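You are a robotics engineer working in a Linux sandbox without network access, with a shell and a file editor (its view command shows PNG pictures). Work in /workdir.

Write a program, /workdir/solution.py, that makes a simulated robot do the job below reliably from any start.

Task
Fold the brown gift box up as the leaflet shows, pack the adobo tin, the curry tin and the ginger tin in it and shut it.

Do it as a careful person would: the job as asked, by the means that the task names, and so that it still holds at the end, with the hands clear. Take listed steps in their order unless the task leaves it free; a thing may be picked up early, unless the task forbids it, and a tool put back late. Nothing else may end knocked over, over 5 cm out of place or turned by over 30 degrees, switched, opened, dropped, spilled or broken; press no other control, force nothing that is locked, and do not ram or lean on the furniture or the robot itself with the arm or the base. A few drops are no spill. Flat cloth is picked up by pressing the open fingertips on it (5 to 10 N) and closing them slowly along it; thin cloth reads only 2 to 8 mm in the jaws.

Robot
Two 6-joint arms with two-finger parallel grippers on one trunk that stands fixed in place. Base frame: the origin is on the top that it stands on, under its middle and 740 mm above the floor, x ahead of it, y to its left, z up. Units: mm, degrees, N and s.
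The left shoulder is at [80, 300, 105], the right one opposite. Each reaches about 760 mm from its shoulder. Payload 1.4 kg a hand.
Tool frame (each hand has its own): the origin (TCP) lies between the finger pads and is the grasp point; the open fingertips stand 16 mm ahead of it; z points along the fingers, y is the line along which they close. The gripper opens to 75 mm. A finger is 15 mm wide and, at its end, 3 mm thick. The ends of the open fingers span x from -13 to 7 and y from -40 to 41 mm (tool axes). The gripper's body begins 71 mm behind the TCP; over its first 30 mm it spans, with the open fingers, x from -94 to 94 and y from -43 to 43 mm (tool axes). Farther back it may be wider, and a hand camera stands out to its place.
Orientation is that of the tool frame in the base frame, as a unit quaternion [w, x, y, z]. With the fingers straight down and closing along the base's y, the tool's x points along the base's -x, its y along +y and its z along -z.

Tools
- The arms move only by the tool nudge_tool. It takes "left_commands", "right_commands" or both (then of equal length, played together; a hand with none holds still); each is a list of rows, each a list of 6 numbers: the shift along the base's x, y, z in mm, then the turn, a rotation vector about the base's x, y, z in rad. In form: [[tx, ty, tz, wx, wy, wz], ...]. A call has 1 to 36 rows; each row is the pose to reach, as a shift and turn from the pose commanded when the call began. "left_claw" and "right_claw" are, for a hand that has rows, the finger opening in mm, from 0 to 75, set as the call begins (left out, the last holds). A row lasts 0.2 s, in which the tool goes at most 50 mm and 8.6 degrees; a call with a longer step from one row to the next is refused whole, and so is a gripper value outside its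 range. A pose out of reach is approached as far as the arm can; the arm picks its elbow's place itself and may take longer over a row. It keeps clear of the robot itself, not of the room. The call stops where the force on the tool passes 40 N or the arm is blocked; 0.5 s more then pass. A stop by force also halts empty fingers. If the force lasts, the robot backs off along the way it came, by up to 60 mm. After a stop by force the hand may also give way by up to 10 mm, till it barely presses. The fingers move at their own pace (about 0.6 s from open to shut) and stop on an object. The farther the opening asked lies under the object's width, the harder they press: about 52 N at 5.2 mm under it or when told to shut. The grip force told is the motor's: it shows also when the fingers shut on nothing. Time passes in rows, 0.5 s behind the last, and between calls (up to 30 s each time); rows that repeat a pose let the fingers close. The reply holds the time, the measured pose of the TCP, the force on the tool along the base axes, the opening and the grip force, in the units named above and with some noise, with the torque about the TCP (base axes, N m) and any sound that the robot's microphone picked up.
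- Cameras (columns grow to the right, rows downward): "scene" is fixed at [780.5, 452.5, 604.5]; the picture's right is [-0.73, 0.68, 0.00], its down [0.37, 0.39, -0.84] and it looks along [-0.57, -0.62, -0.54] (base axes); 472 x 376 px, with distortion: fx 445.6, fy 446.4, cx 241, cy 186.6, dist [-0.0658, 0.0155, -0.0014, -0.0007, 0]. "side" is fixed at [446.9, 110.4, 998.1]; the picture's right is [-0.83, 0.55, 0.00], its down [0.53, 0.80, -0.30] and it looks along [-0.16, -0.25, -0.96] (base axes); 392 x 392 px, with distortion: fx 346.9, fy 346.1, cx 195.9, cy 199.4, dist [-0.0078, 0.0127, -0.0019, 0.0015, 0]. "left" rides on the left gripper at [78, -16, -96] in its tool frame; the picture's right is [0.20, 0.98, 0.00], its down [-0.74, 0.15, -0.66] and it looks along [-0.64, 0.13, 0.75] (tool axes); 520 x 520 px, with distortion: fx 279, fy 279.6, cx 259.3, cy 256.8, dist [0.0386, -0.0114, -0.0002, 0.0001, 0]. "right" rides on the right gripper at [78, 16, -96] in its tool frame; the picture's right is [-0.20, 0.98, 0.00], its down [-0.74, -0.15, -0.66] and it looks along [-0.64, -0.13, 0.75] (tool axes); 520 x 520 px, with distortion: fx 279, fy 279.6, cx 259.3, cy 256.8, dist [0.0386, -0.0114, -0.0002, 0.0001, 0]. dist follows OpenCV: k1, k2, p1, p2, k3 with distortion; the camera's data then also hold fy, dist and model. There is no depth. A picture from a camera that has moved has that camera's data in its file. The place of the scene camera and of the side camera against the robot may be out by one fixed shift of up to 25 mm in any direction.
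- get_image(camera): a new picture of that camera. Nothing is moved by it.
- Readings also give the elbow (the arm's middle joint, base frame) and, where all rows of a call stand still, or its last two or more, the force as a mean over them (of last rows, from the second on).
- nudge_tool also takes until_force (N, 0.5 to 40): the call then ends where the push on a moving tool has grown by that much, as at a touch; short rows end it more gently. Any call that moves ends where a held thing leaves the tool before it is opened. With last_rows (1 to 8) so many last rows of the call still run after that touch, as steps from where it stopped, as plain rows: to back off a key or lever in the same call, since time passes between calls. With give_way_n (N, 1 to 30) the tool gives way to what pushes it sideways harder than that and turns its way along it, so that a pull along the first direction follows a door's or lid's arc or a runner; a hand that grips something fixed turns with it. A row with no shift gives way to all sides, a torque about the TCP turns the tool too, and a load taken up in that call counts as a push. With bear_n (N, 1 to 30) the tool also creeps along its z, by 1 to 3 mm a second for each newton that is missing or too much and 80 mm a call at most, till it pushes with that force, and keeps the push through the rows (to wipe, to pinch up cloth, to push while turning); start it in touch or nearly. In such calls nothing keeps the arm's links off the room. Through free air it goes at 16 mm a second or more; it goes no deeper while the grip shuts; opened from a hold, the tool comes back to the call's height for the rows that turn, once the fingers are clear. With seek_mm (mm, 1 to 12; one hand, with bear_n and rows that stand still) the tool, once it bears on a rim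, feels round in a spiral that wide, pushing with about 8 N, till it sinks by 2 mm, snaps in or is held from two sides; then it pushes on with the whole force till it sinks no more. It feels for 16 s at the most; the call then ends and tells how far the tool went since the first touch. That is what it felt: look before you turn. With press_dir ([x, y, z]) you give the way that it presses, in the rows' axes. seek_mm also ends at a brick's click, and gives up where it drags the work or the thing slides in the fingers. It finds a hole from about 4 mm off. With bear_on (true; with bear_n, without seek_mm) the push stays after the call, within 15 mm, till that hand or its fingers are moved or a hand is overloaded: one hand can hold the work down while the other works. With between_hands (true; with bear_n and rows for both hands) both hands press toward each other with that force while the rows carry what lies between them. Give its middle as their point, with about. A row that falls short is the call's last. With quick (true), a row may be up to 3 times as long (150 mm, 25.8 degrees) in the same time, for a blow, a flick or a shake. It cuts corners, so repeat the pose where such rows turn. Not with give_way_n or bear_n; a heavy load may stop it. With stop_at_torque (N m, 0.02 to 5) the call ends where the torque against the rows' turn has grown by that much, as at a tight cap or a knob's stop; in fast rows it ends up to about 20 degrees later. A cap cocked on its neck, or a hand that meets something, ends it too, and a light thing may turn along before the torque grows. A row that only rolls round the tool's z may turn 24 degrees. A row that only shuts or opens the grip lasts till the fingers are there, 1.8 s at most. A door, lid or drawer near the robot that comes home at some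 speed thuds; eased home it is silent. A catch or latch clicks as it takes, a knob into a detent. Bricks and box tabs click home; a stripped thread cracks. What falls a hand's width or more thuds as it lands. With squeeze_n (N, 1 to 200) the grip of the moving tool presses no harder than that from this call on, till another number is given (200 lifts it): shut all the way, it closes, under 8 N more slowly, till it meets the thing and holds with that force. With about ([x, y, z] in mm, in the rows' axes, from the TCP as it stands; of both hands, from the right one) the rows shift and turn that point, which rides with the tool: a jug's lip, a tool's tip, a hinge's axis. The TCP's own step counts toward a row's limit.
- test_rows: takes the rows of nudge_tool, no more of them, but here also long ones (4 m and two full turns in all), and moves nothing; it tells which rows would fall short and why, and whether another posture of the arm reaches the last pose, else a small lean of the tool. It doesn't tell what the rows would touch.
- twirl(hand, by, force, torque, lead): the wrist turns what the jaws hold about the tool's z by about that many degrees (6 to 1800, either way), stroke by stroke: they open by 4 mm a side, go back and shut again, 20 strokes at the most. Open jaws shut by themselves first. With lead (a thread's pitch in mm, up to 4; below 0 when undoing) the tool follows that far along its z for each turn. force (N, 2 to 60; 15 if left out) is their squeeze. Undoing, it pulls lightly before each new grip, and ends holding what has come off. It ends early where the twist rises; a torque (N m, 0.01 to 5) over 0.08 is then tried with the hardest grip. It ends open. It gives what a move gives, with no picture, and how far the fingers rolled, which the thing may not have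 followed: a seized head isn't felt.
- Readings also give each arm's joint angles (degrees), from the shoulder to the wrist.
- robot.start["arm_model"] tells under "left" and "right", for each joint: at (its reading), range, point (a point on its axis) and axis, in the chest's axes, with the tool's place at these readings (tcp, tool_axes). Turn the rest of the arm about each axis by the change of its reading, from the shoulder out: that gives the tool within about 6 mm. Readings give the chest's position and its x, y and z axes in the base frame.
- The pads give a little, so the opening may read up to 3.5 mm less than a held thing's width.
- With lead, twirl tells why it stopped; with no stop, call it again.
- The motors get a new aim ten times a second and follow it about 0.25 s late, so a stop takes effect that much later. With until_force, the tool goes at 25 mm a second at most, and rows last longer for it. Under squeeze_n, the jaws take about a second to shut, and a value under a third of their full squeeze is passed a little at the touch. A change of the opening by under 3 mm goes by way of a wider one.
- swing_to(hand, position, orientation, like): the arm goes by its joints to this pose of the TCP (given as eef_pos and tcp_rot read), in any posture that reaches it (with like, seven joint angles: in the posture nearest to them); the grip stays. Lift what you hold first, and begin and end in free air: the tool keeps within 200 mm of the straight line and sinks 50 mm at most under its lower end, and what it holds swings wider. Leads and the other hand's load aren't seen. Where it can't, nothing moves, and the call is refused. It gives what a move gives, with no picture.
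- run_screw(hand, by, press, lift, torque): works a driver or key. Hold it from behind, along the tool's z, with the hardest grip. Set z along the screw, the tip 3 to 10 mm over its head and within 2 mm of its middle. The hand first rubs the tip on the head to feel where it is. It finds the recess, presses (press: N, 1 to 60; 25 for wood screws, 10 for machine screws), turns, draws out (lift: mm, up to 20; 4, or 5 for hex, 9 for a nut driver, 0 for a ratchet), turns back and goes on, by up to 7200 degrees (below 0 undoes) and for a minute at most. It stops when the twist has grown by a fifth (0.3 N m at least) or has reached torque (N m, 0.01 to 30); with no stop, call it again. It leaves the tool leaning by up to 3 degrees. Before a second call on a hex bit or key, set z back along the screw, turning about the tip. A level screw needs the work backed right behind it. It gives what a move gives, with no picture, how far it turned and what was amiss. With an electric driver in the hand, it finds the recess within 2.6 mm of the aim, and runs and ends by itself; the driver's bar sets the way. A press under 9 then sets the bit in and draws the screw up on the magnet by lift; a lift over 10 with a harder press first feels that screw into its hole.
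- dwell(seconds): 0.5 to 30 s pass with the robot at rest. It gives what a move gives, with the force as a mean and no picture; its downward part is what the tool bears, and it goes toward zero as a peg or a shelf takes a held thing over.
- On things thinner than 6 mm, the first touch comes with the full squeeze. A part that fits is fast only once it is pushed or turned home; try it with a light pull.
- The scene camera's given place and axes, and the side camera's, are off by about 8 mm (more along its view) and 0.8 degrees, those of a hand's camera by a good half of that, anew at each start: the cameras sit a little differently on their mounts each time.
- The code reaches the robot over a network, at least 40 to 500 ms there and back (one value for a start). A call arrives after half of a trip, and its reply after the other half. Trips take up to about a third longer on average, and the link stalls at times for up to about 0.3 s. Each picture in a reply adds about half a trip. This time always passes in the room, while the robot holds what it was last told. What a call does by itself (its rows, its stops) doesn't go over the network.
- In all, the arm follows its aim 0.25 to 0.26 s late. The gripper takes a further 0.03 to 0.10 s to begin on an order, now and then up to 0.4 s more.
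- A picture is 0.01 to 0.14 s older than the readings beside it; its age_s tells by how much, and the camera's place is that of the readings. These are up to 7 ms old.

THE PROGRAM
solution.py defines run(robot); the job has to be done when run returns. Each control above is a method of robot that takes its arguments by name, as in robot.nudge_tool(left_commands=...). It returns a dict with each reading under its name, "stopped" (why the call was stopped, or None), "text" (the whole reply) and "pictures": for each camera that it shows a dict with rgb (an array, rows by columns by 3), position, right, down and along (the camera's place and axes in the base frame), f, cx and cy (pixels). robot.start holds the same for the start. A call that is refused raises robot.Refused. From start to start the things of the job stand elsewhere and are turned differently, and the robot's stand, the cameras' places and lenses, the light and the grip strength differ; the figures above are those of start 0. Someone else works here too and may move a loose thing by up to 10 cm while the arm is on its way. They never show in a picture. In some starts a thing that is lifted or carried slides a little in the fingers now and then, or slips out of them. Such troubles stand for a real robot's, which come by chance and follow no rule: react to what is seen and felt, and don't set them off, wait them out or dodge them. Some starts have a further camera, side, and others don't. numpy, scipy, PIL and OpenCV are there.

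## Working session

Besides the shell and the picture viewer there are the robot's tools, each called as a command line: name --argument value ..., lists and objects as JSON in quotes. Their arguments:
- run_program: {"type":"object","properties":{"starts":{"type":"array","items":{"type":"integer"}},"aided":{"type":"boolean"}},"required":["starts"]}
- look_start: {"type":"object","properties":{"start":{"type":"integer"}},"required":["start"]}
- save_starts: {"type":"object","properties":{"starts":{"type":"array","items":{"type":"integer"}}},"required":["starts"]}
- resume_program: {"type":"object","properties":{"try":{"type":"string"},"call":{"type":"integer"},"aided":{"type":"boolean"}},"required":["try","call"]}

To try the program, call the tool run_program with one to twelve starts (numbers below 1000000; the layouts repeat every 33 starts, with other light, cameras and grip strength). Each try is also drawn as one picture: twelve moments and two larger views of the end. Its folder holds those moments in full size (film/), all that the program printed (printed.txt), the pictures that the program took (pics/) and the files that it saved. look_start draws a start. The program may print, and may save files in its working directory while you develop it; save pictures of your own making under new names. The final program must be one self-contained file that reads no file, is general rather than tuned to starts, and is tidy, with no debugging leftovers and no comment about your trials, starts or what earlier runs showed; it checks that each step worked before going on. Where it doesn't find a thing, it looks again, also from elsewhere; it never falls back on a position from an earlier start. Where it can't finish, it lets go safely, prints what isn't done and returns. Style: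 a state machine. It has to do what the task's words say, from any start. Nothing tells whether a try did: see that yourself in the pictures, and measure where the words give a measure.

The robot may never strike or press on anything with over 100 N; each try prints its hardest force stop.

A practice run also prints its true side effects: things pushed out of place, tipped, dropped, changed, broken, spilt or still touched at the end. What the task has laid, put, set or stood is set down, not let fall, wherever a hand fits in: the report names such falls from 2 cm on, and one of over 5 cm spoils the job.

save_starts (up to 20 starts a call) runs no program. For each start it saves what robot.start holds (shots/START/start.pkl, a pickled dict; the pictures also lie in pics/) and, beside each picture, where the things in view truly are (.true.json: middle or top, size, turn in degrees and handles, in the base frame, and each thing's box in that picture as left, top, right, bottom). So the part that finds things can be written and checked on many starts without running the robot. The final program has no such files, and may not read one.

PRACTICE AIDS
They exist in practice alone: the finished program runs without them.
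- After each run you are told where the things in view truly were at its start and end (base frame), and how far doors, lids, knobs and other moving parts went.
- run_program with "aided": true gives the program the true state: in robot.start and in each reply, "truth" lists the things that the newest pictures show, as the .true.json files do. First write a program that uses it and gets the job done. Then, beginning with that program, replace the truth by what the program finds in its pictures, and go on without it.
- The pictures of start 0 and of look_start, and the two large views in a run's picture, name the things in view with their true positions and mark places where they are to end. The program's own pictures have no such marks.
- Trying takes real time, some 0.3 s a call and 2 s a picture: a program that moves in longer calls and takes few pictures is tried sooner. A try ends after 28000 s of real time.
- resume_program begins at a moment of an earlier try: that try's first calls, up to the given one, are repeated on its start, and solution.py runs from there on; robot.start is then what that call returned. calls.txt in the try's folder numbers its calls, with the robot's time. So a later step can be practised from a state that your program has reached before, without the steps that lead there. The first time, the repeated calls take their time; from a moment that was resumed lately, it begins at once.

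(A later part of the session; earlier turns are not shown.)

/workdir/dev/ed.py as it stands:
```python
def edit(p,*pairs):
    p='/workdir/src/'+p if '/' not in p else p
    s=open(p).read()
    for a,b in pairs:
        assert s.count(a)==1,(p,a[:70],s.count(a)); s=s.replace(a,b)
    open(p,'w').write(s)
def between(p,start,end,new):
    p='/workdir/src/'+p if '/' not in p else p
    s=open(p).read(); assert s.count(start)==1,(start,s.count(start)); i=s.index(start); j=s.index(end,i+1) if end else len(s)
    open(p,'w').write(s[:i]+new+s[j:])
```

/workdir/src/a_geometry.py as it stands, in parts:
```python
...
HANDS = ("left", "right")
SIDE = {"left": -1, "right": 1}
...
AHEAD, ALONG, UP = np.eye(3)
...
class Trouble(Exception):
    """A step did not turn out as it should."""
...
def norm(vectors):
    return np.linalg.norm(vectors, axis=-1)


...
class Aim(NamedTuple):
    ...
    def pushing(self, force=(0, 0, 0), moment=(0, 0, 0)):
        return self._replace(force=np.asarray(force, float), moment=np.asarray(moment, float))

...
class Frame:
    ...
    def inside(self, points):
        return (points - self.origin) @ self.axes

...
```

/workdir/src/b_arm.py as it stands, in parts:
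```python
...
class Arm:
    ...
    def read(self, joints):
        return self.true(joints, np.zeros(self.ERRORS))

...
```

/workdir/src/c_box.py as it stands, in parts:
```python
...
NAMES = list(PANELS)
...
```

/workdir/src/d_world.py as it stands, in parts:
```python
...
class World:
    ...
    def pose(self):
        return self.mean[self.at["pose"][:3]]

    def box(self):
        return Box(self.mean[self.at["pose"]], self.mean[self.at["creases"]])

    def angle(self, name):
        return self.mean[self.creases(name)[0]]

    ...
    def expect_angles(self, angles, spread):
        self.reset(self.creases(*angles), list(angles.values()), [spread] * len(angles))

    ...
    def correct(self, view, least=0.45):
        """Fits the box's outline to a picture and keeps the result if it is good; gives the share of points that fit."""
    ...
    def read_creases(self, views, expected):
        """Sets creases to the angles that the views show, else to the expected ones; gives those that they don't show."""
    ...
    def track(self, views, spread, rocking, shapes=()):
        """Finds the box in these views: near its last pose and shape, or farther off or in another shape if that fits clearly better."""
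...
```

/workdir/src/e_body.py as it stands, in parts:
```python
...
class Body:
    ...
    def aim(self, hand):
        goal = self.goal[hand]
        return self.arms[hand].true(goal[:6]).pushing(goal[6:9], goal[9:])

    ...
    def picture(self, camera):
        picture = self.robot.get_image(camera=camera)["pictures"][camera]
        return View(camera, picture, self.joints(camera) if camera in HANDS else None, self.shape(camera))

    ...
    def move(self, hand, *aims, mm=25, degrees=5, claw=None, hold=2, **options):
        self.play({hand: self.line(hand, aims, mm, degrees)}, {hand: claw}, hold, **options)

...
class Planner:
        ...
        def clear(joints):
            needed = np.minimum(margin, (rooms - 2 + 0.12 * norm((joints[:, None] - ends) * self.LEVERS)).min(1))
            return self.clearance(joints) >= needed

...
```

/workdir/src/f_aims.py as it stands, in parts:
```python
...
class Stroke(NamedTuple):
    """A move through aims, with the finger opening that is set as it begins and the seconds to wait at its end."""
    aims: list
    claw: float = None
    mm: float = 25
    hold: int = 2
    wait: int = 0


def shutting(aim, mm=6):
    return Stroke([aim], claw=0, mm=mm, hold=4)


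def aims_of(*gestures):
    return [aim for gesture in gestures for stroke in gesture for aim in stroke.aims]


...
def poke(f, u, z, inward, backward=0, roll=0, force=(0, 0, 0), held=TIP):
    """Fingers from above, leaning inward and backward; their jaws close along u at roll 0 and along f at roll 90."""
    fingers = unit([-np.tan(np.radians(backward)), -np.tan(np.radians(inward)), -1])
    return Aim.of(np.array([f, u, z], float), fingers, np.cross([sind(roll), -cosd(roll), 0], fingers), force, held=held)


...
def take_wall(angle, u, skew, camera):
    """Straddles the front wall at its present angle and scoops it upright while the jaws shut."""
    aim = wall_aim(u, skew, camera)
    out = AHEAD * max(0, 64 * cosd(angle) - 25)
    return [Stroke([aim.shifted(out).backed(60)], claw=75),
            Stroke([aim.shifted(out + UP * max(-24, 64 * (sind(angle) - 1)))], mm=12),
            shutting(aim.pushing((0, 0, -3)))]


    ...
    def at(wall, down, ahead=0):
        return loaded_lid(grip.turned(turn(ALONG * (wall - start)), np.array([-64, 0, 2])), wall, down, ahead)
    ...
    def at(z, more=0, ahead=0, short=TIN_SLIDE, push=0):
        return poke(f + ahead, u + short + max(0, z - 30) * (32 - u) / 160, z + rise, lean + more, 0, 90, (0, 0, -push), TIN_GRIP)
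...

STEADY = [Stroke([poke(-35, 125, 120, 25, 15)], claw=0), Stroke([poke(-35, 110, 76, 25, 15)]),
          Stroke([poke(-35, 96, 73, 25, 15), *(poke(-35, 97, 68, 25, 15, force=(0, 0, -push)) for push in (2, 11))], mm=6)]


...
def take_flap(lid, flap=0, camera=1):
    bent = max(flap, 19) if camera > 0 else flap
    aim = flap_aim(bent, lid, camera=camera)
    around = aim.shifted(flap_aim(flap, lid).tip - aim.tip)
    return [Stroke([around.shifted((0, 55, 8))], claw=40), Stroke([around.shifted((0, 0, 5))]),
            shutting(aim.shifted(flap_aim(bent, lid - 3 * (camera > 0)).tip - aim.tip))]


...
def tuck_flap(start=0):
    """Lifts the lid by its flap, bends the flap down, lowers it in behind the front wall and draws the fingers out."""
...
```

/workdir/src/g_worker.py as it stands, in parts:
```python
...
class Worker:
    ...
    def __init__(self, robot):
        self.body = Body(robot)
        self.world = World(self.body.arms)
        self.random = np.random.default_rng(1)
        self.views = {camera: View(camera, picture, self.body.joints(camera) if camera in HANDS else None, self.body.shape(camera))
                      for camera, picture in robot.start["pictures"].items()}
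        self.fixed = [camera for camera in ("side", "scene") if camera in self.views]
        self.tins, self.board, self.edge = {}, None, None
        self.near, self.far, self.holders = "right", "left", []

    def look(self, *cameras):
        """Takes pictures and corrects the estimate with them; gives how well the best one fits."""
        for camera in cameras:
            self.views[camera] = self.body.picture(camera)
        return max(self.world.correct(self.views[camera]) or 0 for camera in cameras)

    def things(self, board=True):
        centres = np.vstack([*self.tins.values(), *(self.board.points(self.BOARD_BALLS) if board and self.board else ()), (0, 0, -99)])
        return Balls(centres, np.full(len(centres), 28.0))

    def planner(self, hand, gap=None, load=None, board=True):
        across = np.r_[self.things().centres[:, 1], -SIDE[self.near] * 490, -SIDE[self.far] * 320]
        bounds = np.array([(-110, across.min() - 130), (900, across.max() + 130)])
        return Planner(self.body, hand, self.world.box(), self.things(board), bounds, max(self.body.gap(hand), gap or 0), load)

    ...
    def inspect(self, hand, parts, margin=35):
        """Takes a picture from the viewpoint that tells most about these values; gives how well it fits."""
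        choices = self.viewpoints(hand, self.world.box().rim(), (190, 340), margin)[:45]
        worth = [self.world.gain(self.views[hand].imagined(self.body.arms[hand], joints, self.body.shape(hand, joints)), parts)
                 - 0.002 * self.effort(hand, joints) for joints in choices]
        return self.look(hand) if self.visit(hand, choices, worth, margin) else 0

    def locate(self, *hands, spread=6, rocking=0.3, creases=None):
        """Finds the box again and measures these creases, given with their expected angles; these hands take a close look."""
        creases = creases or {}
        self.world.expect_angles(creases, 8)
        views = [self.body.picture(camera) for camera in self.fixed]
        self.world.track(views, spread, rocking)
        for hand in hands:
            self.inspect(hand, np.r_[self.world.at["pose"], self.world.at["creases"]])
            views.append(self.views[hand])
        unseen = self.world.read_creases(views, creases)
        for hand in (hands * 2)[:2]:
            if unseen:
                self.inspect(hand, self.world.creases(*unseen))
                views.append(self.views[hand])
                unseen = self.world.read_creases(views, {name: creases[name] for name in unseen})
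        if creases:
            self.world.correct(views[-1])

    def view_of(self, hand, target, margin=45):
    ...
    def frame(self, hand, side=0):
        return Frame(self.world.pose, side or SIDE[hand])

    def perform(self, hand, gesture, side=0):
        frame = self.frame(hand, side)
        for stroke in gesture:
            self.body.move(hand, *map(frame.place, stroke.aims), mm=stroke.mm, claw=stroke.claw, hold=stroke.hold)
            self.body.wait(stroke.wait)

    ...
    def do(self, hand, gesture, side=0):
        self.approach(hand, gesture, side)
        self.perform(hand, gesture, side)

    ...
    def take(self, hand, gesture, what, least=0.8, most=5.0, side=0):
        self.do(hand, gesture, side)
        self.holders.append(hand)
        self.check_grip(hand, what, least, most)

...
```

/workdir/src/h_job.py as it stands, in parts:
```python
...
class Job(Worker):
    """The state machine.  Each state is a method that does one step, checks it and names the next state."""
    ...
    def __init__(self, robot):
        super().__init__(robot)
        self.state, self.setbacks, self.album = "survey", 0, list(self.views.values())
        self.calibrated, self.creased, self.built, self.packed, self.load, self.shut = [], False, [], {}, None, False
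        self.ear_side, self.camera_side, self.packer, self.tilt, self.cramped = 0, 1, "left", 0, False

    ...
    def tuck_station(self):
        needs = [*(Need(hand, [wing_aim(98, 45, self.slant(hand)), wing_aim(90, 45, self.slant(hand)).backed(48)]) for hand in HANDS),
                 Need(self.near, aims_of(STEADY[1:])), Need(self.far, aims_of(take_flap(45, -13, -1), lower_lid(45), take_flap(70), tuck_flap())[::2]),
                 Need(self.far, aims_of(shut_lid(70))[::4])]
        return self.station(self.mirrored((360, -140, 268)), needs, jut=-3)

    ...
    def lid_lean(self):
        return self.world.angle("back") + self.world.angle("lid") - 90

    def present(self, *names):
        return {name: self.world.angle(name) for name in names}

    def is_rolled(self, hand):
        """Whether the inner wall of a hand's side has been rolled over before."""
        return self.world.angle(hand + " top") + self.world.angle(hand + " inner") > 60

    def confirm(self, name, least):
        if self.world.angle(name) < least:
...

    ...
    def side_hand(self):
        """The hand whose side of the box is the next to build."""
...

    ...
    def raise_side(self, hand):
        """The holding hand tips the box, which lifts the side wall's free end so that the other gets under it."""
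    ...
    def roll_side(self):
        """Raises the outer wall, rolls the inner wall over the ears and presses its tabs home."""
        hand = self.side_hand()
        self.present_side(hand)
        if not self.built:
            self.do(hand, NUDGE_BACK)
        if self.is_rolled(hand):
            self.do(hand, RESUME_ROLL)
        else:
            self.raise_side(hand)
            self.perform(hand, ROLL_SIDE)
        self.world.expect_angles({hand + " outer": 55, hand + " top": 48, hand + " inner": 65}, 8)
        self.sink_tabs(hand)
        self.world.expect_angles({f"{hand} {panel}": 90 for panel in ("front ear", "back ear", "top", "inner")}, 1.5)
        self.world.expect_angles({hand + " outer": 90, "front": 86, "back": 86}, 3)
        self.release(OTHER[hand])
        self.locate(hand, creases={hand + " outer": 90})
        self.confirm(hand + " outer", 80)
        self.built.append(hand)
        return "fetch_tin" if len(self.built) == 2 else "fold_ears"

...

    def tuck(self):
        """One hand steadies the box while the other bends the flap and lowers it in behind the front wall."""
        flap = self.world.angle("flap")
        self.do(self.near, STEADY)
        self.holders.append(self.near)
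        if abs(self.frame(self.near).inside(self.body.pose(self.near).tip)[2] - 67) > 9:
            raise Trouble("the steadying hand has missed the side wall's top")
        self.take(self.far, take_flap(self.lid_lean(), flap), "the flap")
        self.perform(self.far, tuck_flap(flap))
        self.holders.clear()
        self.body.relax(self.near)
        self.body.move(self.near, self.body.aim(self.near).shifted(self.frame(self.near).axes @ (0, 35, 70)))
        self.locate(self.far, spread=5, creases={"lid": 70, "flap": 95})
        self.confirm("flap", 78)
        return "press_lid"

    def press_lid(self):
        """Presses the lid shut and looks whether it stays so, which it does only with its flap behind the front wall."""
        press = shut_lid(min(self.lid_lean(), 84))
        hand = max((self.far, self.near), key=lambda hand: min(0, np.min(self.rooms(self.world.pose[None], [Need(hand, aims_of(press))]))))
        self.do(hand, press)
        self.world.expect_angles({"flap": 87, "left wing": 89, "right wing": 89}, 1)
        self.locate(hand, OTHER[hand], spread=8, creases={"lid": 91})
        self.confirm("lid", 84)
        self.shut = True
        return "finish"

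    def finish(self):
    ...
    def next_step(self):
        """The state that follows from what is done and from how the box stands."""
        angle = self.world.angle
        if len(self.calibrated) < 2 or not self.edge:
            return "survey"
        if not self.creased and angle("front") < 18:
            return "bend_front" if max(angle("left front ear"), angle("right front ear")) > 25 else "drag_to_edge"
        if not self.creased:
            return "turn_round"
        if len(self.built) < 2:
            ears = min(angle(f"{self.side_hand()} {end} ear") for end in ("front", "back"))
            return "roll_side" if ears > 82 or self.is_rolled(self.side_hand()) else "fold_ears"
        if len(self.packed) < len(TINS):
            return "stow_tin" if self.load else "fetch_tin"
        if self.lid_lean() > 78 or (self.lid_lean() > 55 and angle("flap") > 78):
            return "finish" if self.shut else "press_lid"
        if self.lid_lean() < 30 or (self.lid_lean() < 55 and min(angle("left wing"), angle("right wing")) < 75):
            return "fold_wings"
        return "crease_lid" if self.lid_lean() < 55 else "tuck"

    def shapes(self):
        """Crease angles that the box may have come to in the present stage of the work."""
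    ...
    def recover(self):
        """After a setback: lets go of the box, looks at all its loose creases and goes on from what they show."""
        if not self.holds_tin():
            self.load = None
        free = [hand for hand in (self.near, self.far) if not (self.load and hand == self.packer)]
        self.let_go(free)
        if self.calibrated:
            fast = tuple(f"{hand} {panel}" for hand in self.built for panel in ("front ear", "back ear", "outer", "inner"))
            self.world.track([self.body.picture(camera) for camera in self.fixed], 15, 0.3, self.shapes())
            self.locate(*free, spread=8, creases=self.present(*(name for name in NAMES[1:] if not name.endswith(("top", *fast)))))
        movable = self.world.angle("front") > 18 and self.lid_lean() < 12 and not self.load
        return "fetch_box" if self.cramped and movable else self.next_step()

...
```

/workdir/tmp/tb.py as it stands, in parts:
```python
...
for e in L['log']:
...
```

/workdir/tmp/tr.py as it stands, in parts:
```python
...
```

View /workdir/runs/099_start65/film.png

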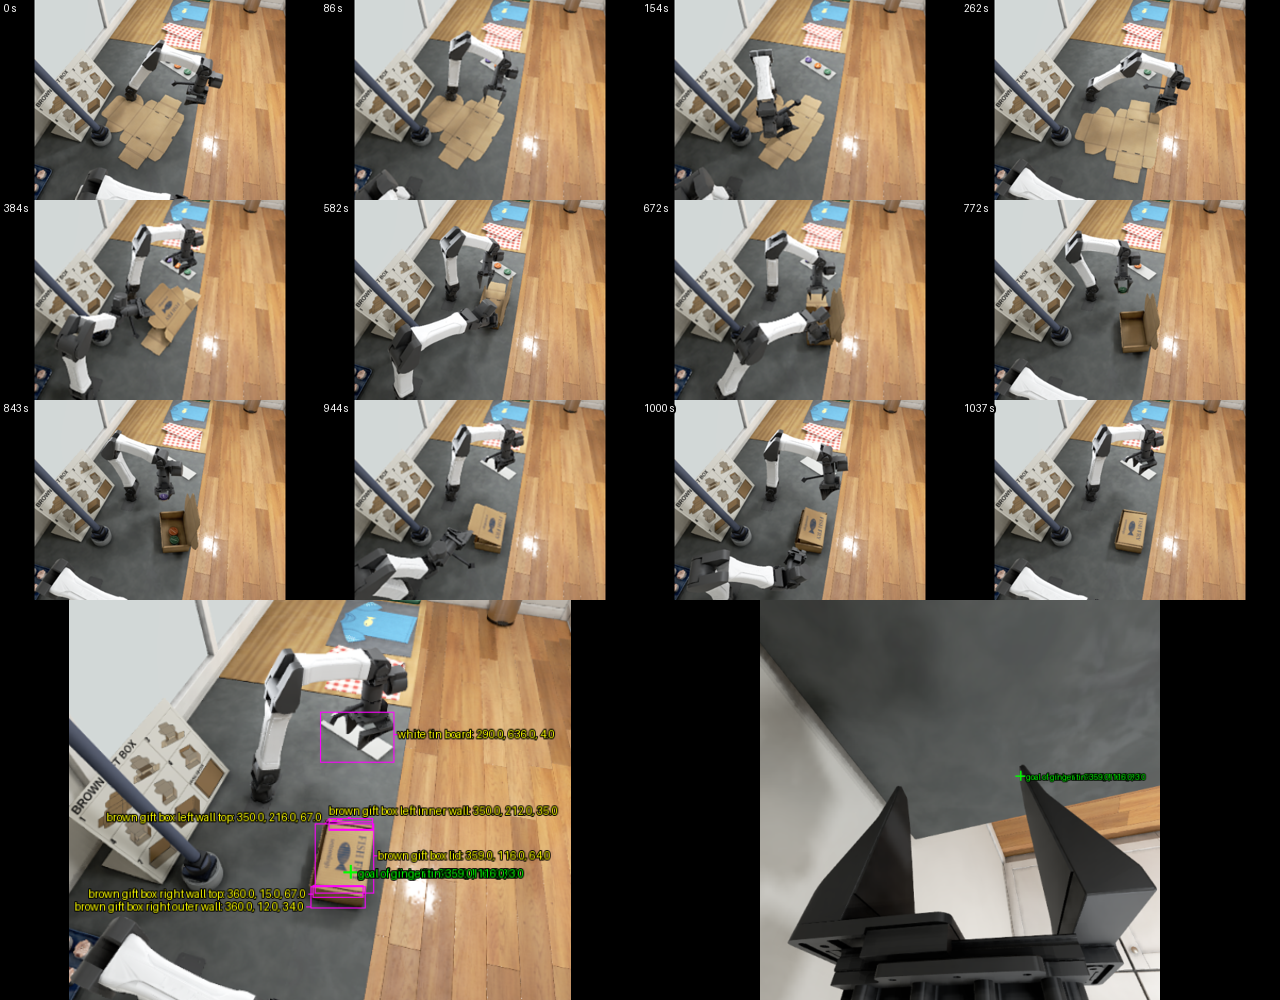

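```bash
cd /workdir && cp -r src bak/src_0115 && cat > tmp/e1.py <<'EOF'
exec(open('dev/ed.py').read())
edit('g_worker.py',
('self.near, self.far, self.holders = "right", "left", []','self.near, self.far, self.holders = None, None, []'),
('across = np.r_[self.things().centres[:, 1], -SIDE[self.near] * 490, -SIDE[self.far] * 320]',
 'across = np.r_[self.things().centres[:, 1], [-SIDE[arm] * (490 if arm == self.near else 320) for arm in HANDS]]'),
('''    def locate(self, *hands, spread=6, rocking=0.3, creases=None):
        """Finds the box again and measures these creases, given with their expected angles; these hands take a close look."""
        creases = creases or {}
        self.world.expect_angles(creases, 8)
        views = [self.body.picture(camera) for camera in self.fixed]
        self.world.track(views, spread, rocking)
        for hand in hands:
            self.inspect(hand, np.r_[self.world.at["pose"], self.world.at["creases"]])
            views.append(self.views[hand])
        unseen = self.world.read_creases(views, creases)
        for hand in (hands * 2)[:2]:
            if unseen:
                self.inspect(hand, self.world.creases(*unseen))
                views.append(self.views[hand])
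                unseen = self.world.read_creases(views, {name: creases[name] for name in unseen})
        if creases:
            self.world.correct(views[-1])
''','''    def look_over(self, hands, spread, rocking, shapes=()):
        """Finds the box again with the fixed cameras and lets these hands take a close look at it; gives the views."""
        views = [self.body.picture(camera) for camera in self.fixed]
        self.world.track(views, spread, rocking, shapes)
        for hand in hands:
            self.inspect(hand, np.r_[self.world.at["pose"], self.world.at["creases"]])
            views.append(self.views[hand])
        return views

    def measure_creases(self, hands, views, creases):
        """Reads these creases, given with their expected angles, off the views and off more that these hands take if need be."""
        unseen = self.world.read_creases(views, creases)
        for hand in (hands * 2)[:2]:
            if unseen:
                self.inspect(hand, self.world.creases(*unseen))
                views.append(self.views[hand])
                unseen = self.world.read_creases(views, {name: creases[name] for name in unseen})
        self.world.correct(views[-1])

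    def locate(self, *hands, spread=6, rocking=0.3, creases=None):
        """Finds the box again and measures these creases, given with their expected angles; these hands take a close look."""
        self.world.expect_angles(creases or {}, 8)
        views = self.look_over(hands, spread, rocking)
        if creases:
            self.measure_creases(hands, views, creases)
'''))
edit('f_aims.py',
('''STEADY = [Stroke([poke(-35, 125, 120, 25, 15)], claw=0), Stroke([poke(-35, 110, 76, 25, 15)]),
          Stroke([poke(-35, 96, 73, 25, 15), *(poke(-35, 97, 68, 25, 15, force=(0, 0, -push)) for push in (2, 11))], mm=6)]
''','''BESIDE_WALL = [Stroke([poke(-35, 125, 120, 25, 15)], claw=0), Stroke([poke(-35, 112, 79, 25, 15)])]


def steady(sag=0):
    """Sets the shut fingertips, which hang so much too low, on the side wall's top and presses it down."""
    return [Stroke([poke(-35, 112, 74 + sag, 25, 15), poke(-35, 96, 73 + sag, 25, 15),
                    *(poke(-35, 97, 68, 25, 15, force=(0, 0, -push)) for push in (2, 11))], mm=6)]
'''))
edit('h_job.py',
('self.calibrated, self.creased, self.built, self.packed, self.load, self.shut = [], False, [], {}, None, False',
 'self.calibrated, self.creased, self.raised, self.built, self.packed, self.load, self.shut = [], False, set(), [], {}, None, False'),
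('aims_of(STEADY[1:])','aims_of(steady())'),
('''        return self.world.angle(hand + " top") + self.world.angle(hand + " inner") > 60''',
 '''        outer, top, inner = (self.world.angle(f"{hand} {panel}") for panel in ("outer", "top", "inner"))
        return hand in self.raised and outer > 15 and top + inner > 60'''),
('''            self.raise_side(hand)
''','''            self.raise_side(hand)
            self.raised.add(hand)
'''),
('''    def tuck(self):
        """One hand steadies the box while the other bends the flap and lowers it in behind the front wall."""
        flap = self.world.angle("flap")
        self.do(self.near, STEADY)
        self.holders.append(self.near)
        if abs(self.frame(self.near).inside(self.body.pose(self.near).tip)[2] - 67) > 9:
            raise Trouble("the steadying hand has missed the side wall's top")
        self.take(self.far, take_flap(self.lid_lean(), flap), "the flap")
        self.perform(self.far, tuck_flap(flap))
        self.holders.clear()
''','''    def steady_box(self):
        """The near hand presses on the top of its side wall."""
        hand = self.near
        self.do(hand, BESIDE_WALL)
        self.holders.append(hand)
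        sag = (self.body.aim(hand).tip - self.body.pose(hand).tip) @ UP
        for extra in (0, 5):
            self.perform(hand, steady(sag + extra))
            height = self.body.pose(hand).tip @ UP - self.world.box().centre @ UP
            if height > 65.5 or extra:
                break
            self.perform(hand, BESIDE_WALL[1:])
        if abs(height - 67) > 9:
            raise Trouble("the steadying hand has missed the side wall's top")

    def tuck(self):
        """One hand steadies the box while the other bends the flap and lowers it in behind the front wall."""
        flap = self.world.angle("flap")
        self.steady_box()
        self.take(self.far, take_flap(self.lid_lean(), flap), "the flap")
        self.perform(self.far, tuck_flap(flap))
        before = self.world.pose
        self.world.expect_angles({"lid": 70, "flap": 95}, 8)
        self.locate(spread=5)
        if norm((self.world.pose - before)[:2]) > 18:
            raise Trouble("the box has come along with the fingers")
        self.holders.clear()
'''),
('''        if len(self.built) < 2:
            names = [f"{self.side_hand()} {panel}" for panel in ("outer", "top", "inner")]
            return [dict(zip(names, angles)) for angles in ((0, 0, 0), (35, 0, 0), (55, 48, 65), (90, 90, 90))]
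''','''        if len(self.built) < 2:
            names = [f"{self.side_hand()} {panel}" for panel in ("outer", "top", "inner")]
            rolled = [(55, 48, 65), (90, 90, 90)] if self.side_hand() in self.raised else []
            return [dict(zip(names, angles)) for angles in ((0, 0, 0), (35, 0, 0), *rolled)]
'''),
('''        free = [hand for hand in (self.near, self.far) if not (self.load and hand == self.packer)]
''','''        free = [hand for hand in sorted(HANDS, key=lambda hand: hand != self.near) if not (self.load and hand == self.packer)]
'''),
('''            self.world.track([self.body.picture(camera) for camera in self.fixed], 15, 0.3, self.shapes())
            self.locate(*free, spread=8, creases=self.present(*(name for name in NAMES[1:] if not name.endswith(("top", *fast)))))
''','''            views = self.look_over(free, 15, 0.3, self.shapes())
            self.world.track(views, 4, 0.3, self.shapes())
            self.measure_creases(free, views, self.present(*(name for name in NAMES[1:] if not name.endswith(("top", *fast)))))
'''),
('''        self.confirm("lid", 84)
''','''        self.confirm("lid", 84)
        if max(self.world.correct(self.views[camera]) or 0 for camera in HANDS) < 0.45:
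            raise Trouble("the shut box is not in sight")
'''))
EOF
python3 tmp/e1.py; grep -n "centre" src/c_box.py | head; cat dev/b.sh; grep -n "locate\|near" dev/*.py | head -20; python3 tmp/tr.py 99 38 77 83 | cut -c1-150;  python3 tmp/tb.py 99 38 77 86 f fw;  python3 tmp/tr.py 99 38 95 101 | cut -c1-150; grep -h -B1 "== .* turn_round" runs/09[689]*/notes.txt | grep -o "fr=[0-9/]*" | tr '\n' ' '
```

```text
82:        self.centre = np.array([pose[0], pose[1], pose[3]])
83:        turns, shifts = [turn([pose[4], pose[5], 0]) @ Frame(pose[:3]).axes], [self.centre]
106:        local = self.local(balls.centres)
108:        return (away.reshape(balls.centres.shape[:-1]) - balls.radii).min(-1)
121:        pivots = np.vstack([np.tile(self.centre, (3, 1)), self.points(every, PIVOTS)])
#!/bin/bash
# b.sh [extra files]: development build
cd /workdir; cat src/*.py dev/debug.py "$@" > solution.py; python3 -c "exec(open('solution.py').read())"
dev/clash.py:27:            L=(W-s)@T; near=abs(L[:,2]-1.5)<40
dev/clash.py:28:            if not near.any(): continue
dev/clash.py:29:            L=L[near]; d=polydist(L[:,:2],PANELS[n][3]); h=np.maximum(abs(L[:,2]-1.5)-1.5,0)
dev/debug.py:100:traced(Worker, "locate", lambda job, out, *a, **k: (a or k.get("spread", 6) > 3) and report(job, "L"))
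dev/x1.py:12:        if (w.pose[1] + np.mean([p[1] for p in job.tins.values()])) / 2 > 270: job.near, job.far = job.far, job.near
dev/x1.py:13:        for hand in (job.near, job.far):
dev/x1.py:17:            job.travel(hand, Aim.of(np.array([300, -SIDE[hand] * (450 if hand == job.near else 320), 130]), -UP, -AHEAD))
77 l tip[96 39 94] off[ 2  4 -2] rot[0 0 0] gap74.9<75  
78 pic side
79 pic scene
80 pic left
81 l tip[96 39 95] off[ 2  4 -1] rot[0 0 0] gap74.9<75  
82 l tip[93 38 12] off[-1  4  0] rot[0 0 0] gap74.9  
83 l tip[91 39 25] off[ 27   4 -11] rot[ 0 -1  0] gap31.9<0 stopped in row 3 (left hand): the force on the tool passed i 
77l: 331,133,72 fw=31 | 83l: 328,136,71 fw=44 | 84l: 327,136,71 fw=43 | 85l: 327,136,71 fw=42
95 r tip[ 121 -452  130] off[0 0 0] rot[0 0 0] gap75.1  
96 l tip[93 37 89] off[ 6  2 -7] rot[ 0 -1  0] gap74.9<75  
97 pic side
98 pic scene
99 pic left
100 l tip[93 37 90] off[ 6  2 -6] rot[ 0 -1  0] gap74.9<75  
101 l tip[89 36  7] off[ 2  1 -7] rot[0 0 0] gap74.9  
fr=31/32 fr=30/31 fr=31/31 fr=29/32 fr=31/32 fr=30/31 fr=32/32 fr=30/31 fr=30/31 fr=32/32 fr=31/31 fr=30/31 fr=30/31 fr=29/31 fr=30/31 fr=30/31 fr=92 fr=50 fr=30/31 fr=31/31 fr=29/31 fr=30/31 fr=31/31 fr=31/31 fr=31/31 fr=29/31 fr=30/31 fr=31/31 fr=41/42 fr=31/32 fr=31/32 fr=31/31 fr=29/31 fr=31/31 fr=30/32 fr=39/39 fr=31/31 fr=31/32 fr=30/30 
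```

```bash
cd /workdir && cat > tmp/e2.py <<'EOF'
exec(open('dev/ed.py').read())
edit('f_aims.py',
('''    """A move through aims, with the finger opening that is set as it begins and the seconds to wait at its end."""''',
 '''    """A move through aims, with the finger opening and squeeze that are set as it begins and the seconds to wait at its end."""'''),
('''    wait: int = 0
''','''    wait: int = 0
    squeeze: float = None
'''),
('''            shutting(aim.pushing((0, 0, -3)))]''','''            Stroke([aim], claw=0, mm=8, squeeze=10), Stroke([aim.pushing((0, 0, -3))], claw=0, hold=3, squeeze=200)]'''))
edit('g_worker.py',
('''            self.body.move(hand, *map(frame.place, stroke.aims), mm=stroke.mm, claw=stroke.claw, hold=stroke.hold)
''','''            options = {"squeeze_n": stroke.squeeze} if stroke.squeeze else {}
            self.body.move(hand, *map(frame.place, stroke.aims), mm=stroke.mm, claw=stroke.claw, hold=stroke.hold, **options)
'''))
EOF
python3 tmp/e2.py; cat dev/rs.py; grep -n "== .* turn_round" runs/099_start{35,59,57}/notes.txt; python3 dev/rs.py 99 38 76 turn_round raise_back
```

```text
"""rs.py RUN START CALL STATE [STOP_STATE] [extra.py ...] : build solution.py that goes on at any call of a try"""
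exec(open('/workdir/dev/load.py').read()); exec(open('/workdir/dev/debug.py').read())
import subprocess
run_,s,call,state=int(sys.argv[1]),int(sys.argv[2]),int(sys.argv[3]),sys.argv[4]
rest=sys.argv[5:]; extra=[a for a in rest if a.endswith('.py')]; stop=[a for a in rest if not a.endswith('.py')]
d=rdir(run_,s); snaps={int(os.path.basename(f).split('_')[1]):f for f in sorted(glob.glob(d+'/snap_*.pkl'),key=os.path.getmtime)}
n=max(k for k in snaps if k<=call); rec=Recorder.__new__(Recorder); job=loaded(open(snaps[n],'rb').read(),rec)
if n<call:
    log=[e for e in rlog(d)['log'] if e['n']<=call]
    job.body.sent,job.body.goal,job.body.lead=log[-1]['sent']; job.world.set_mean(log[-1]['mean'].copy())
    pics=[e for e in log if e['kind']=='get_image']
    if pics: job.world.covariance=pics[-1]['cov'].astype(float)
    job.body.reply=dict([e for e in log if e['kind']!='get_image'][-1]['reply'],pictures=0)
else: job.body.reply=dict(job.body.reply,pictures=0)
job.state,job.calls=state,call
open('/workdir/tmp/snap.py','w').write(f"SNAP = {base64.b85encode(dumped(job)).decode()!r}\nSTOP_AT = {stop[0] if stop else None!r}\n")
subprocess.run(['/workdir/dev/b.sh','/workdir/tmp/snap.py',*extra]); print(os.path.basename(d),call,os.path.getsize('/workdir/solution.py'))
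runs/099_start35/notes.txt:12:== 77 turn_round
runs/099_start35/notes.txt:17:== 95 turn_round
runs/099_start59/notes.txt:12:== 77 turn_round
runs/099_start59/notes.txt:17:== 96 turn_round
runs/099_start57/notes.txt:12:== 71 turn_round
runs/099_start57/notes.txt:17:== 86 turn_round
099_start38 76 210668
```

resume_program --try "099_start38" --call 76 --aided true

```text
start 38: the program ran to its end; ended at 380 s after 75 calls; force stops 0; side effects: gift box front is still touched; picture: runs/100_start38/film.png
truly, at the start (base frame, mm): brown gift box middle [264.0, 146.0, 2.0], turned 64.0 degrees; adobo tin middle [369.0, 609.0, 17.0], turned 64.0 degrees; brown gift box inside top [261.0, 148.0, 3.0], turned 64.0 degrees; curry tin middle [285.0, 635.0, 17.0], turned 73.0 degrees; ginger tin middle [201.0, 661.0, 17.0], turned 82.0 degrees; brown gift box right inner wall middle [356.0, 332.0, 2.0], turned to 0.0 degrees (shut 90.0, open 0.0); brown gift box right wall top middle [340.0, 300.0, 2.0], turned to 0.0 degrees (shut 90.0, open 0.0); brown gift box right front ear middle [407.0, 220.0, 2.0], turned to -0.0 degrees (shut 90.0, open 0.0); brown gift box right outer wall middle [324.0, 268.0, 2.0], turned to 0.0 degrees (shut 90.0, open 0.0); brown gift box right back ear middle [236.0, 304.0, 2.0], turned to 0.0 degrees (shut 90.0, open 0.0); brown gift box front wall middle [351.0, 104.0, 2.0], turned to 0.0 degrees (shut 90.0, open 0.0); brown gift box back wall middle [178.0, 189.0, 2.0], turned to -0.0 degrees (shut 90.0, open 0.0); brown gift box right lid wing middle [143.0, 336.0, 2.0], turned to 0.0 degrees (shut 90.0, open 0.0); brown gift box left front ear middle [293.0, -11.0, 2.0], turned to -0.0 degrees (shut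 90.0, open 0.0); brown gift box lid middle [93.0, 231.0, 2.0], turned to 0.0 degrees (shut 90.0, open 0.0); brown gift box left outer wall middle [204.0, 24.0, 2.0], turned to 0.0 degrees (shut 90.0, open 0.0)
truly, at the end (base frame, mm): brown gift box middle [370.0, 198.0, 2.0], turned -110.0 degrees; adobo tin middle [369.0, 609.0, 17.0], turned 64.0 degrees; brown gift box inside top [374.0, 197.0, 3.0], turned -110.0 degrees; curry tin middle [285.0, 635.0, 17.0], turned 73.0 degrees; ginger tin middle [201.0, 661.0, 17.0], turned 82.0 degrees; brown gift box front wall middle [309.0, 221.0, 34.0], turned to 88.4 degrees (shut 90.0, open 0.0); brown gift box left front ear middle [354.0, 341.0, 33.0], turned to 0.7 degrees (shut 90.0, open 0.0); brown gift box left outer wall middle [417.0, 326.0, 2.0], turned to 0.6 degrees (shut 90.0, open 0.0); brown gift box right front ear middle [288.0, 102.0, 33.0], turned to 47.8 degrees (shut 90.0, open 0.0); brown gift box left wall top middle [430.0, 359.0, 2.0], turned to 0.0 degrees (shut 90.0, open 0.0); brown gift box back wall middle [461.0, 165.0, 2.0], turned to 0.0 degrees (shut 90.0, open 0.0); brown gift box right outer wall middle [323.0, 71.0, 2.0], turned to 0.0 degrees (shut 90.0, open 0.0); brown gift box left inner wall middle [442.0, 393.0, 3.0], turned to -0.0 degrees (shut 90.0, open 0.0); brown gift box left back ear middle [504.0, 286.0, 2.0], turned to 0.9 degrees (shut 90.0, open 0.0); brown gift box right wall top middle [310.0, 37.0, 2.0], turned to 0.1 degrees (shut 90.0, open 0.0); brown gift box right inner wall middle [298.0, 4.0, 2.0], turned to 0.0 degrees (shut 90.0, open 0.0)
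truly, parts that move: brown gift box right inner wall turns from 90 (shut) to 0 (open) degrees: 0 at the start, 0 to 0.1 on the way, 0 at the end; brown gift box right wall top turns from 90 (shut) to 0 (open) degrees: 0 at the start, 0 to 0.1 on the way, 0.1 at the end; brown gift box right front ear turns from 90 (shut) to 0 (open) degrees: -0 at the start, -0 to 89.4 on the way, 47.8 at the end; brown gift box right outer wall turns from 90 (shut) to 0 (open) degrees: 0 at the start, -0.1 to 0.8 on the way, 0 at the end; brown gift box right back ear turns from 90 (shut) to 0 (open) degrees: 0 at the start, 0 to 0.9 on the way, 0.8 at the end; brown gift box front wall turns from 90 (shut) to 0 (open) degrees: 0 at the start, -2 to 89.7 on the way, 88.4 at the end; brown gift box back wall turns from 90 (shut) to 0 (open) degrees: -0 at the start, -0.4 to 1.6 on the way, 0 at the end; brown gift box right lid wing turns from 90 (shut) to 0 (open) degrees: 0 at the start, 0 to 1 on the way, 0.9 at the end
turn_round: the left hand has not got the front wall
turn_round: the left hand has not got the front wall
turn_round: the left hand has not got the front wall
['133:turn_round'] setbacks 3 cpu 78
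```

```bash
cd /workdir && cut -c1-160 runs/100_start38/notes.txt; python3 tmp/tr.py 100 38 77 86 | cut -c1-150;  python3 tmp/tb.py 100 38 77 135 fw
```

```text
== 76 turn_round
TROUBLE the left hand has not got the front wall @ turn_round hold_front take check_grip
== 84 recover
== 93 turn_round
TROUBLE the left hand has not got the front wall @ turn_round hold_front take check_grip
== 102 recover
== 111 turn_round
TROUBLE the left hand has not got the front wall @ turn_round hold_front take check_grip
== 120 recover
   unseen rbe
   unseen rbe
== 133 turn_round
   station [352. 201. 251.] room 25
151 L 360,200,250 e-10,2,0 fr=87/88 rfe=47/48
77 l tip[96 38 95] off[ 2  3 -1] rot[0 0 0] gap75.0<75  
78 pic side
79 pic scene
80 pic left
81 l tip[97 39 97] off[3 4 1] rot[ 0 -1  0] gap75.0<75  
82 l tip[93 39 12] off[0 4 0] rot[0 0 0] gap75.0  
83 l tip[64 36 33] off[ 0  1 -3] rot[0 0 0] gap48.2<0 sq10  
84 l tip[61 38 27] off[-3  3 -9] rot[0 1 0] gap0.0<0 sq200  
85 l tip[61 37 28] off[0 0 1] rot[0 0 0] gap0.0  
86 l tip[62 37 28] off[1 0 1] rot[0 0 0] gap30.0<30 sq200  
77l: 331,133,72 fw=31 | 83l: 302,143,71 fw=31 | 84l: 251,142,80 fw=24 | 86l: 247,143,80 fw=24 | 101l: 219,147,80 t1 fw=34 | 102l: 203,149,80 fw=39 | 104l: 203,149,80 fw=31 | 119l: 181,151,81 t2 fw=35 | 120l: 171,154,79 fw=62 | 121l: 171,154,79 fw=79 | 122l: 168,154,79 fw=37
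```

```bash
cd /workdir && cat > tmp/e3.py <<'EOF'
exec(open('dev/ed.py').read())
edit('f_aims.py',
('''    """A move through aims, with the finger opening and squeeze that are set as it begins and the seconds to wait at its end."""''',
'''    """A move through aims, with the finger opening that is set as it begins and the seconds to wait at its end."""'''),
('''    wait: int = 0
    squeeze: float = None
''','''    wait: int = 0
'''),
('''            Stroke([aim], claw=0, mm=8, squeeze=10), Stroke([aim.pushing((0, 0, -3))], claw=0, hold=3, squeeze=200)]''','''            shutting(aim.pushing((0, 0, -3)))]'''))
edit('g_worker.py',
('''            options = {"squeeze_n": stroke.squeeze} if stroke.squeeze else {}
            self.body.move(hand, *map(frame.place, stroke.aims), mm=stroke.mm, claw=stroke.claw, hold=stroke.hold, **options)
''','''            self.body.move(hand, *map(frame.place, stroke.aims), mm=stroke.mm, claw=stroke.claw, hold=stroke.hold)
'''))
EOF
python3 tmp/e3.py
sed -n 60,135p dev/debug.py; cat > tmp/x3.py <<'EOF'
Job.raised = set()
SETBACKS = 3
EOF
python3 dev/rs.py 99 38 400 tuck tmp/x3.py
```

```text
            if key == "robot": return robot
            if isinstance(key, str): return globals()[key[1:]]
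            return np.zeros(key[1], np.float32) if key[0] == "image" else key[1]
    return L(io.BytesIO(zlib.decompress(data))).load()


def short(name): return "".join(w[0] for w in name.split())


TRUE_NAMES = {"front": "front wall", "back": "back wall", "lid": "lid", "flap": "tuck flap"}
for _s in HANDS: TRUE_NAMES.update({f"{_s} {a}": f"{_s} {b}" for a, b in (("front ear", "front ear"), ("back ear", "back ear"), ("outer", "outer wall"), ("top", "wall top"), ("inner", "inner wall"), ("wing", "lid wing"))})


def report(job, tag=""):
    rec, w = job.body.robot, job.world
    b = rec.truth.get("brown gift box"); p = w.mean[w.at["pose"]]
    text = f"{rec.n} {tag} {p[0]:.0f},{p[1]:.0f},{p[2] % 360:.0f}"
    if b: text += f" e{p[0] - b['centre'][0]:.0f},{p[1] - b['centre'][1]:.0f},{wrapped(p[2] - b['yaw']):.0f}" + (f" t{b['tilt']}" if b['tilt'] else "")
    for name, true in TRUE_NAMES.items():
        t = rec.truth.get(true, {}); t = t.get("now") if t.get("n", 0) > rec.n - 6 else None
        if abs(w.angle(name)) > 3 or abs(t or 0) > 3:
            last = SHOWN.get(name, (0, 0))
            if abs(w.angle(name) - last[0]) > 5 or (t is not None and abs(t - last[1]) > 5):
                text += f" {short(name) if ' ' in name else name[:2]}={w.angle(name):.0f}" + ("" if t is None else f"/{t:.0f}"); SHOWN[name] = (w.angle(name), last[1] if t is None else t)
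    note(text)


SHOWN, NOTES, SNAP, STOP_AT = {}, [], None, None


def note(text): NOTES.append(text)


def traced(cls, name, after):
    plain = getattr(cls, name)
    def wrapper(self, *a, **k):
        out = plain(self, *a, **k); after(self, out, *a, **k); return out
    setattr(cls, name, wrapper)


traced(Worker, "locate", lambda job, out, *a, **k: (a or k.get("spread", 6) > 3) and report(job, "L"))
traced(World, "read_creases", lambda w, out, *a: out and note("   unseen " + " ".join(map(short, out))))
traced(Worker, "station", lambda job, out, *a, **k: "sweep" in k or note(f"   station {out[0].round()} room {out[1]:.0f}"))
traced(World, "correct", lambda w, out, view, *a, **k: FITS.append((view.camera, out)))
FITS, DEFAULTS, SETBACKS = [], {"setbacks": 0, "ear_side": 0, "packer": "left", "load": None, "shut": False, "creased": True, "calibrated": list(HANDS)}, 3


def _said(self, *a):
    Exception.__init__(self, *a); st = traceback.extract_stack()[:-1]
    note(f"TROUBLE {a[0][:150]} @ " + " ".join(f.name for f in st if f.filename == st[-1].filename and f.name not in ("run", "step", "wrapper")))


Trouble.__init__ = _said
traced(Job, "note_tin", lambda job, out, name, place: note(f"   {name} at {job.frame(job.packer).inside(place).round()} true {job.body.robot.truth.get(name, {}).get('centre')}"))


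def run(robot):
    rec = Recorder(robot)
    if SNAP:
        job = loaded(base64.b85decode(SNAP), rec); rec.n = job.calls
        if "left_joint angles" in robot.start: job.body.reply = robot.start
        for k, v in DEFAULTS.items(): job.__dict__.setdefault(k, v)
    else: job = Job(rec)
    rec.job, line = job, []
    try:
        while job.state and job.state != STOP_AT:
            job.calls = rec.n; open(f"snap_{rec.n}_{job.state}.pkl", "wb").write(dumped(job))
            note(f"== {rec.n} {job.state}"); line.append(f"{rec.n}:{job.state}"); job.step()
            if job.setbacks > SETBACKS: break
        job.calls = rec.n; open(f"snap_{rec.n}_{job.state}.pkl", "wb").write(dumped(job))
    except Trouble as e:
        note(f"TROUBLE {rec.n} {e} " + " ".join(f.name + ":" + str(f.lineno) for f in traceback.extract_tb(e.__traceback__)[2:6]))
        for c in job.fixed: rec.get_image(camera=c)
        report(job, "end")
    except Exception:
        note(traceback.format_exc()[-900:])
099_start38 400 210434
```

resume_program --try "099_start38" --call 400 --aided true

```text
start 38: the program ran to its end; ended at 1036 s after 45 calls; force stops 1, the hardest at 40 N; side effects: none; picture: runs/101_start38/film.png
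truly, at the start (base frame, mm): brown gift box middle [264.0, 146.0, 2.0], turned 64.0 degrees; adobo tin middle [369.0, 609.0, 17.0], turned 64.0 degrees; brown gift box inside top [261.0, 148.0, 3.0], turned 64.0 degrees; curry tin middle [285.0, 635.0, 17.0], turned 73.0 degrees; ginger tin middle [201.0, 661.0, 17.0], turned 82.0 degrees; brown gift box right inner wall middle [356.0, 332.0, 2.0], turned to 0.0 degrees (shut 90.0, open 0.0); brown gift box right wall top middle [340.0, 300.0, 2.0], turned to 0.0 degrees (shut 90.0, open 0.0); brown gift box right front ear middle [407.0, 220.0, 2.0], turned to -0.0 degrees (shut 90.0, open 0.0); brown gift box right outer wall middle [324.0, 268.0, 2.0], turned to 0.0 degrees (shut 90.0, open 0.0); brown gift box right back ear middle [236.0, 304.0, 2.0], turned to 0.0 degrees (shut 90.0, open 0.0); brown gift box front wall middle [351.0, 104.0, 2.0], turned to 0.0 degrees (shut 90.0, open 0.0); brown gift box back wall middle [178.0, 189.0, 2.0], turned to -0.0 degrees (shut 90.0, open 0.0); brown gift box right lid wing middle [143.0, 336.0, 2.0], turned to 0.0 degrees (shut 90.0, open 0.0); brown gift box left front ear middle [293.0, -11.0, 2.0], turned to -0.0 degrees (shut 90.0, open 0.0); brown gift box lid middle [93.0, 231.0, 2.0], turned to 0.0 degrees (shut 90.0, open 0.0); brown gift box left outer wall middle [204.0, 24.0, 2.0], turned to 0.0 degrees (shut 90.0, open 0.0)
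truly, at the end (base frame, mm): brown gift box middle [391.0, 84.0, 2.0], turned -94.0 degrees; white tin board middle [287.0, 635.0, 4.0], turned 72.0 degrees; brown gift box left front ear middle [359.0, 186.0, 35.0], turned to 89.5 degrees (shut 90.0, open 0.0); brown gift box left wall top middle [397.0, 184.0, 66.0], turned to 91.2 degrees (shut 90.0, open 0.0); brown gift box left outer wall middle [397.0, 187.0, 34.0], turned to 89.6 degrees (shut 90.0, open 0.0); brown gift box left inner wall middle [397.0, 180.0, 34.0], turned to 88.1 degrees (shut 90.0, open 0.0); brown gift box left lid wing middle [400.0, 176.0, 40.0], turned to 89.1 degrees (shut 90.0, open 0.0); brown gift box right wall top middle [384.0, -16.0, 67.0], turned to 90.7 degrees (shut 90.0, open 0.0); brown gift box right front ear middle [346.0, -13.0, 35.0], turned to 89.5 degrees (shut 90.0, open 0.0); brown gift box right outer wall middle [384.0, -19.0, 34.0], turned to 89.6 degrees (shut 90.0, open 0.0); brown gift box right inner wall middle [385.0, -12.0, 34.0], turned to 88.7 degrees (shut 90.0, open 0.0); brown gift box right lid wing middle [389.0, -8.0, 40.0], turned to 89.1 degrees (shut 90.0, open 0.0); brown gift box front wall middle [324.0, 88.0, 34.0], turned to 84.8 degrees (shut 90.0, open 0.0); brown gift box tuck flap middle [331.0, 88.0, 33.0], turned to 85.2 degrees (shut 90.0, open 0.0); brown gift box lid middle [395.0, 84.0, 64.0], turned to 94.0 degrees (shut 90.0, open 0.0); brown gift box back wall middle [456.0, 80.0, 34.0], turned to 88.1 degrees (shut 90.0, open 0.0)
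truly, parts that move: brown gift box right inner wall turns from 90 (shut) to 0 (open) degrees: 0 at the start, -0.5 to 109.7 on the way, 88.7 at the end; brown gift box right wall top turns from 90 (shut) to 0 (open) degrees: 0 at the start, -0.7 to 98.5 on the way, 90.7 at the end; brown gift box right front ear turns from 90 (shut) to 0 (open) degrees: -0 at the start, -0 to 153.8 on the way, 89.5 at the end; brown gift box right outer wall turns from 90 (shut) to 0 (open) degrees: 0 at the start, -1.5 to 90.4 on the way, 89.6 at the end; brown gift box right back ear turns from 90 (shut) to 0 (open) degrees: 0 at the start, -46.5 to 158.2 on the way, 89.6 at the end; brown gift box front wall turns from 90 (shut) to 0 (open) degrees: 0 at the start, 0 to 93 on the way, 84.8 at the end; brown gift box back wall turns from 90 (shut) to 0 (open) degrees: -0 at the start, -0.3 to 95.5 on the way, 88.1 at the end; brown gift box right lid wing turns from 90 (shut) to 0 (open) degrees: 0 at the start, 0 to 98.6 on the way, 89.1 at the end
['443:finish'] setbacks 1 cpu 12
```

```bash
cd /workdir && python3 tmp/tr.py 101 38 404 410 | cut -c1-100; cat src/a_geometry.py | head -60; grep -n "#" src/*.py | grep -v "# -----" | cut -c1-170; awk 'length>145{print FILENAME": "FNR": "length}' src/*.py
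```

```text
404 pic left
405 l tip[-39 125 113] off[-4  0 -7] rot[0 0 0] gap0.0<0  
406 l tip[-38 110  71] off[-3 -2 -8] rot[0 0 0] gap0.0  
407 l tip[-37  99  65] off[-2  2 -3] rot[0 0 0] gap0.0  
408 l tip[-36 109  73] off[-1 -3 -6] rot[-1  0  0] gap0.0  
409 l tip[-35  99  65] off[ 0  2 -3] rot[ 0 -1  0] gap0.0  
410 r tip[ 85 131 138] off[1 0 0] rot[ 1 -1  0] gap39.7<40  
"""Folds the gift box, packs the three tins in it and shuts it.

The program is a state machine (Job).  It keeps one estimate (World) of the arms' true geometry, the cameras' places,
the box's pose and its crease angles, and corrects it with every picture.  Units are mm, degrees, N and N m.
"""
import contextlib
import copy
import math
import re
from typing import NamedTuple

import cv2
import numpy as np
from scipy.sparse.csgraph import dijkstra
from scipy.spatial.transform import Rotation

HANDS = ("left", "right")
SIDE = {"left": -1, "right": 1}
NAME_OF = {-1: "left", 1: "right"}
OTHER = {"left": "right", "right": "left"}
AHEAD, ALONG, UP = np.eye(3)
TIP = np.array([0.0, 0.0, 16.0])
TCP = np.zeros(3)


class Trouble(Exception):
    """A step did not turn out as it should."""


class Stopped(Trouble):
    """The robot stopped a move, or could not finish it."""


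class Cramped(Trouble):
    """An arm cannot get to where it should."""


# ---------------------------------------------------------------------------------------------------------- geometry

def sind(degrees):
    return np.sin(np.radians(degrees))


def cosd(degrees):
    return np.cos(np.radians(degrees))


def norm(vectors):
    return np.linalg.norm(vectors, axis=-1)


def unit(vectors):
    vectors = np.asarray(vectors, float)
    return vectors / np.maximum(norm(vectors), 1e-9)[..., None]


def wrapped(degrees):
    return (degrees + 180) % 360 - 180


src/b_arm.py:120:# Spheres as (x, y, z, radius) in the tool's frame; a finger's y counts from its pad.
src/b_arm.py:132:# The trunk's pole and foot, and the plates under the arms.
src/f_aims.py:4:# All aims are given in the box's frame (f, u, z), for a hand that works from the box's +u side.
src/h_job.py:16:    # ---- stations
src/h_job.py:96:    # ---- looking
src/h_job.py:197:    # ---- states
src/h_job.py: 84: 149
src/h_job.py: 362: 148
```

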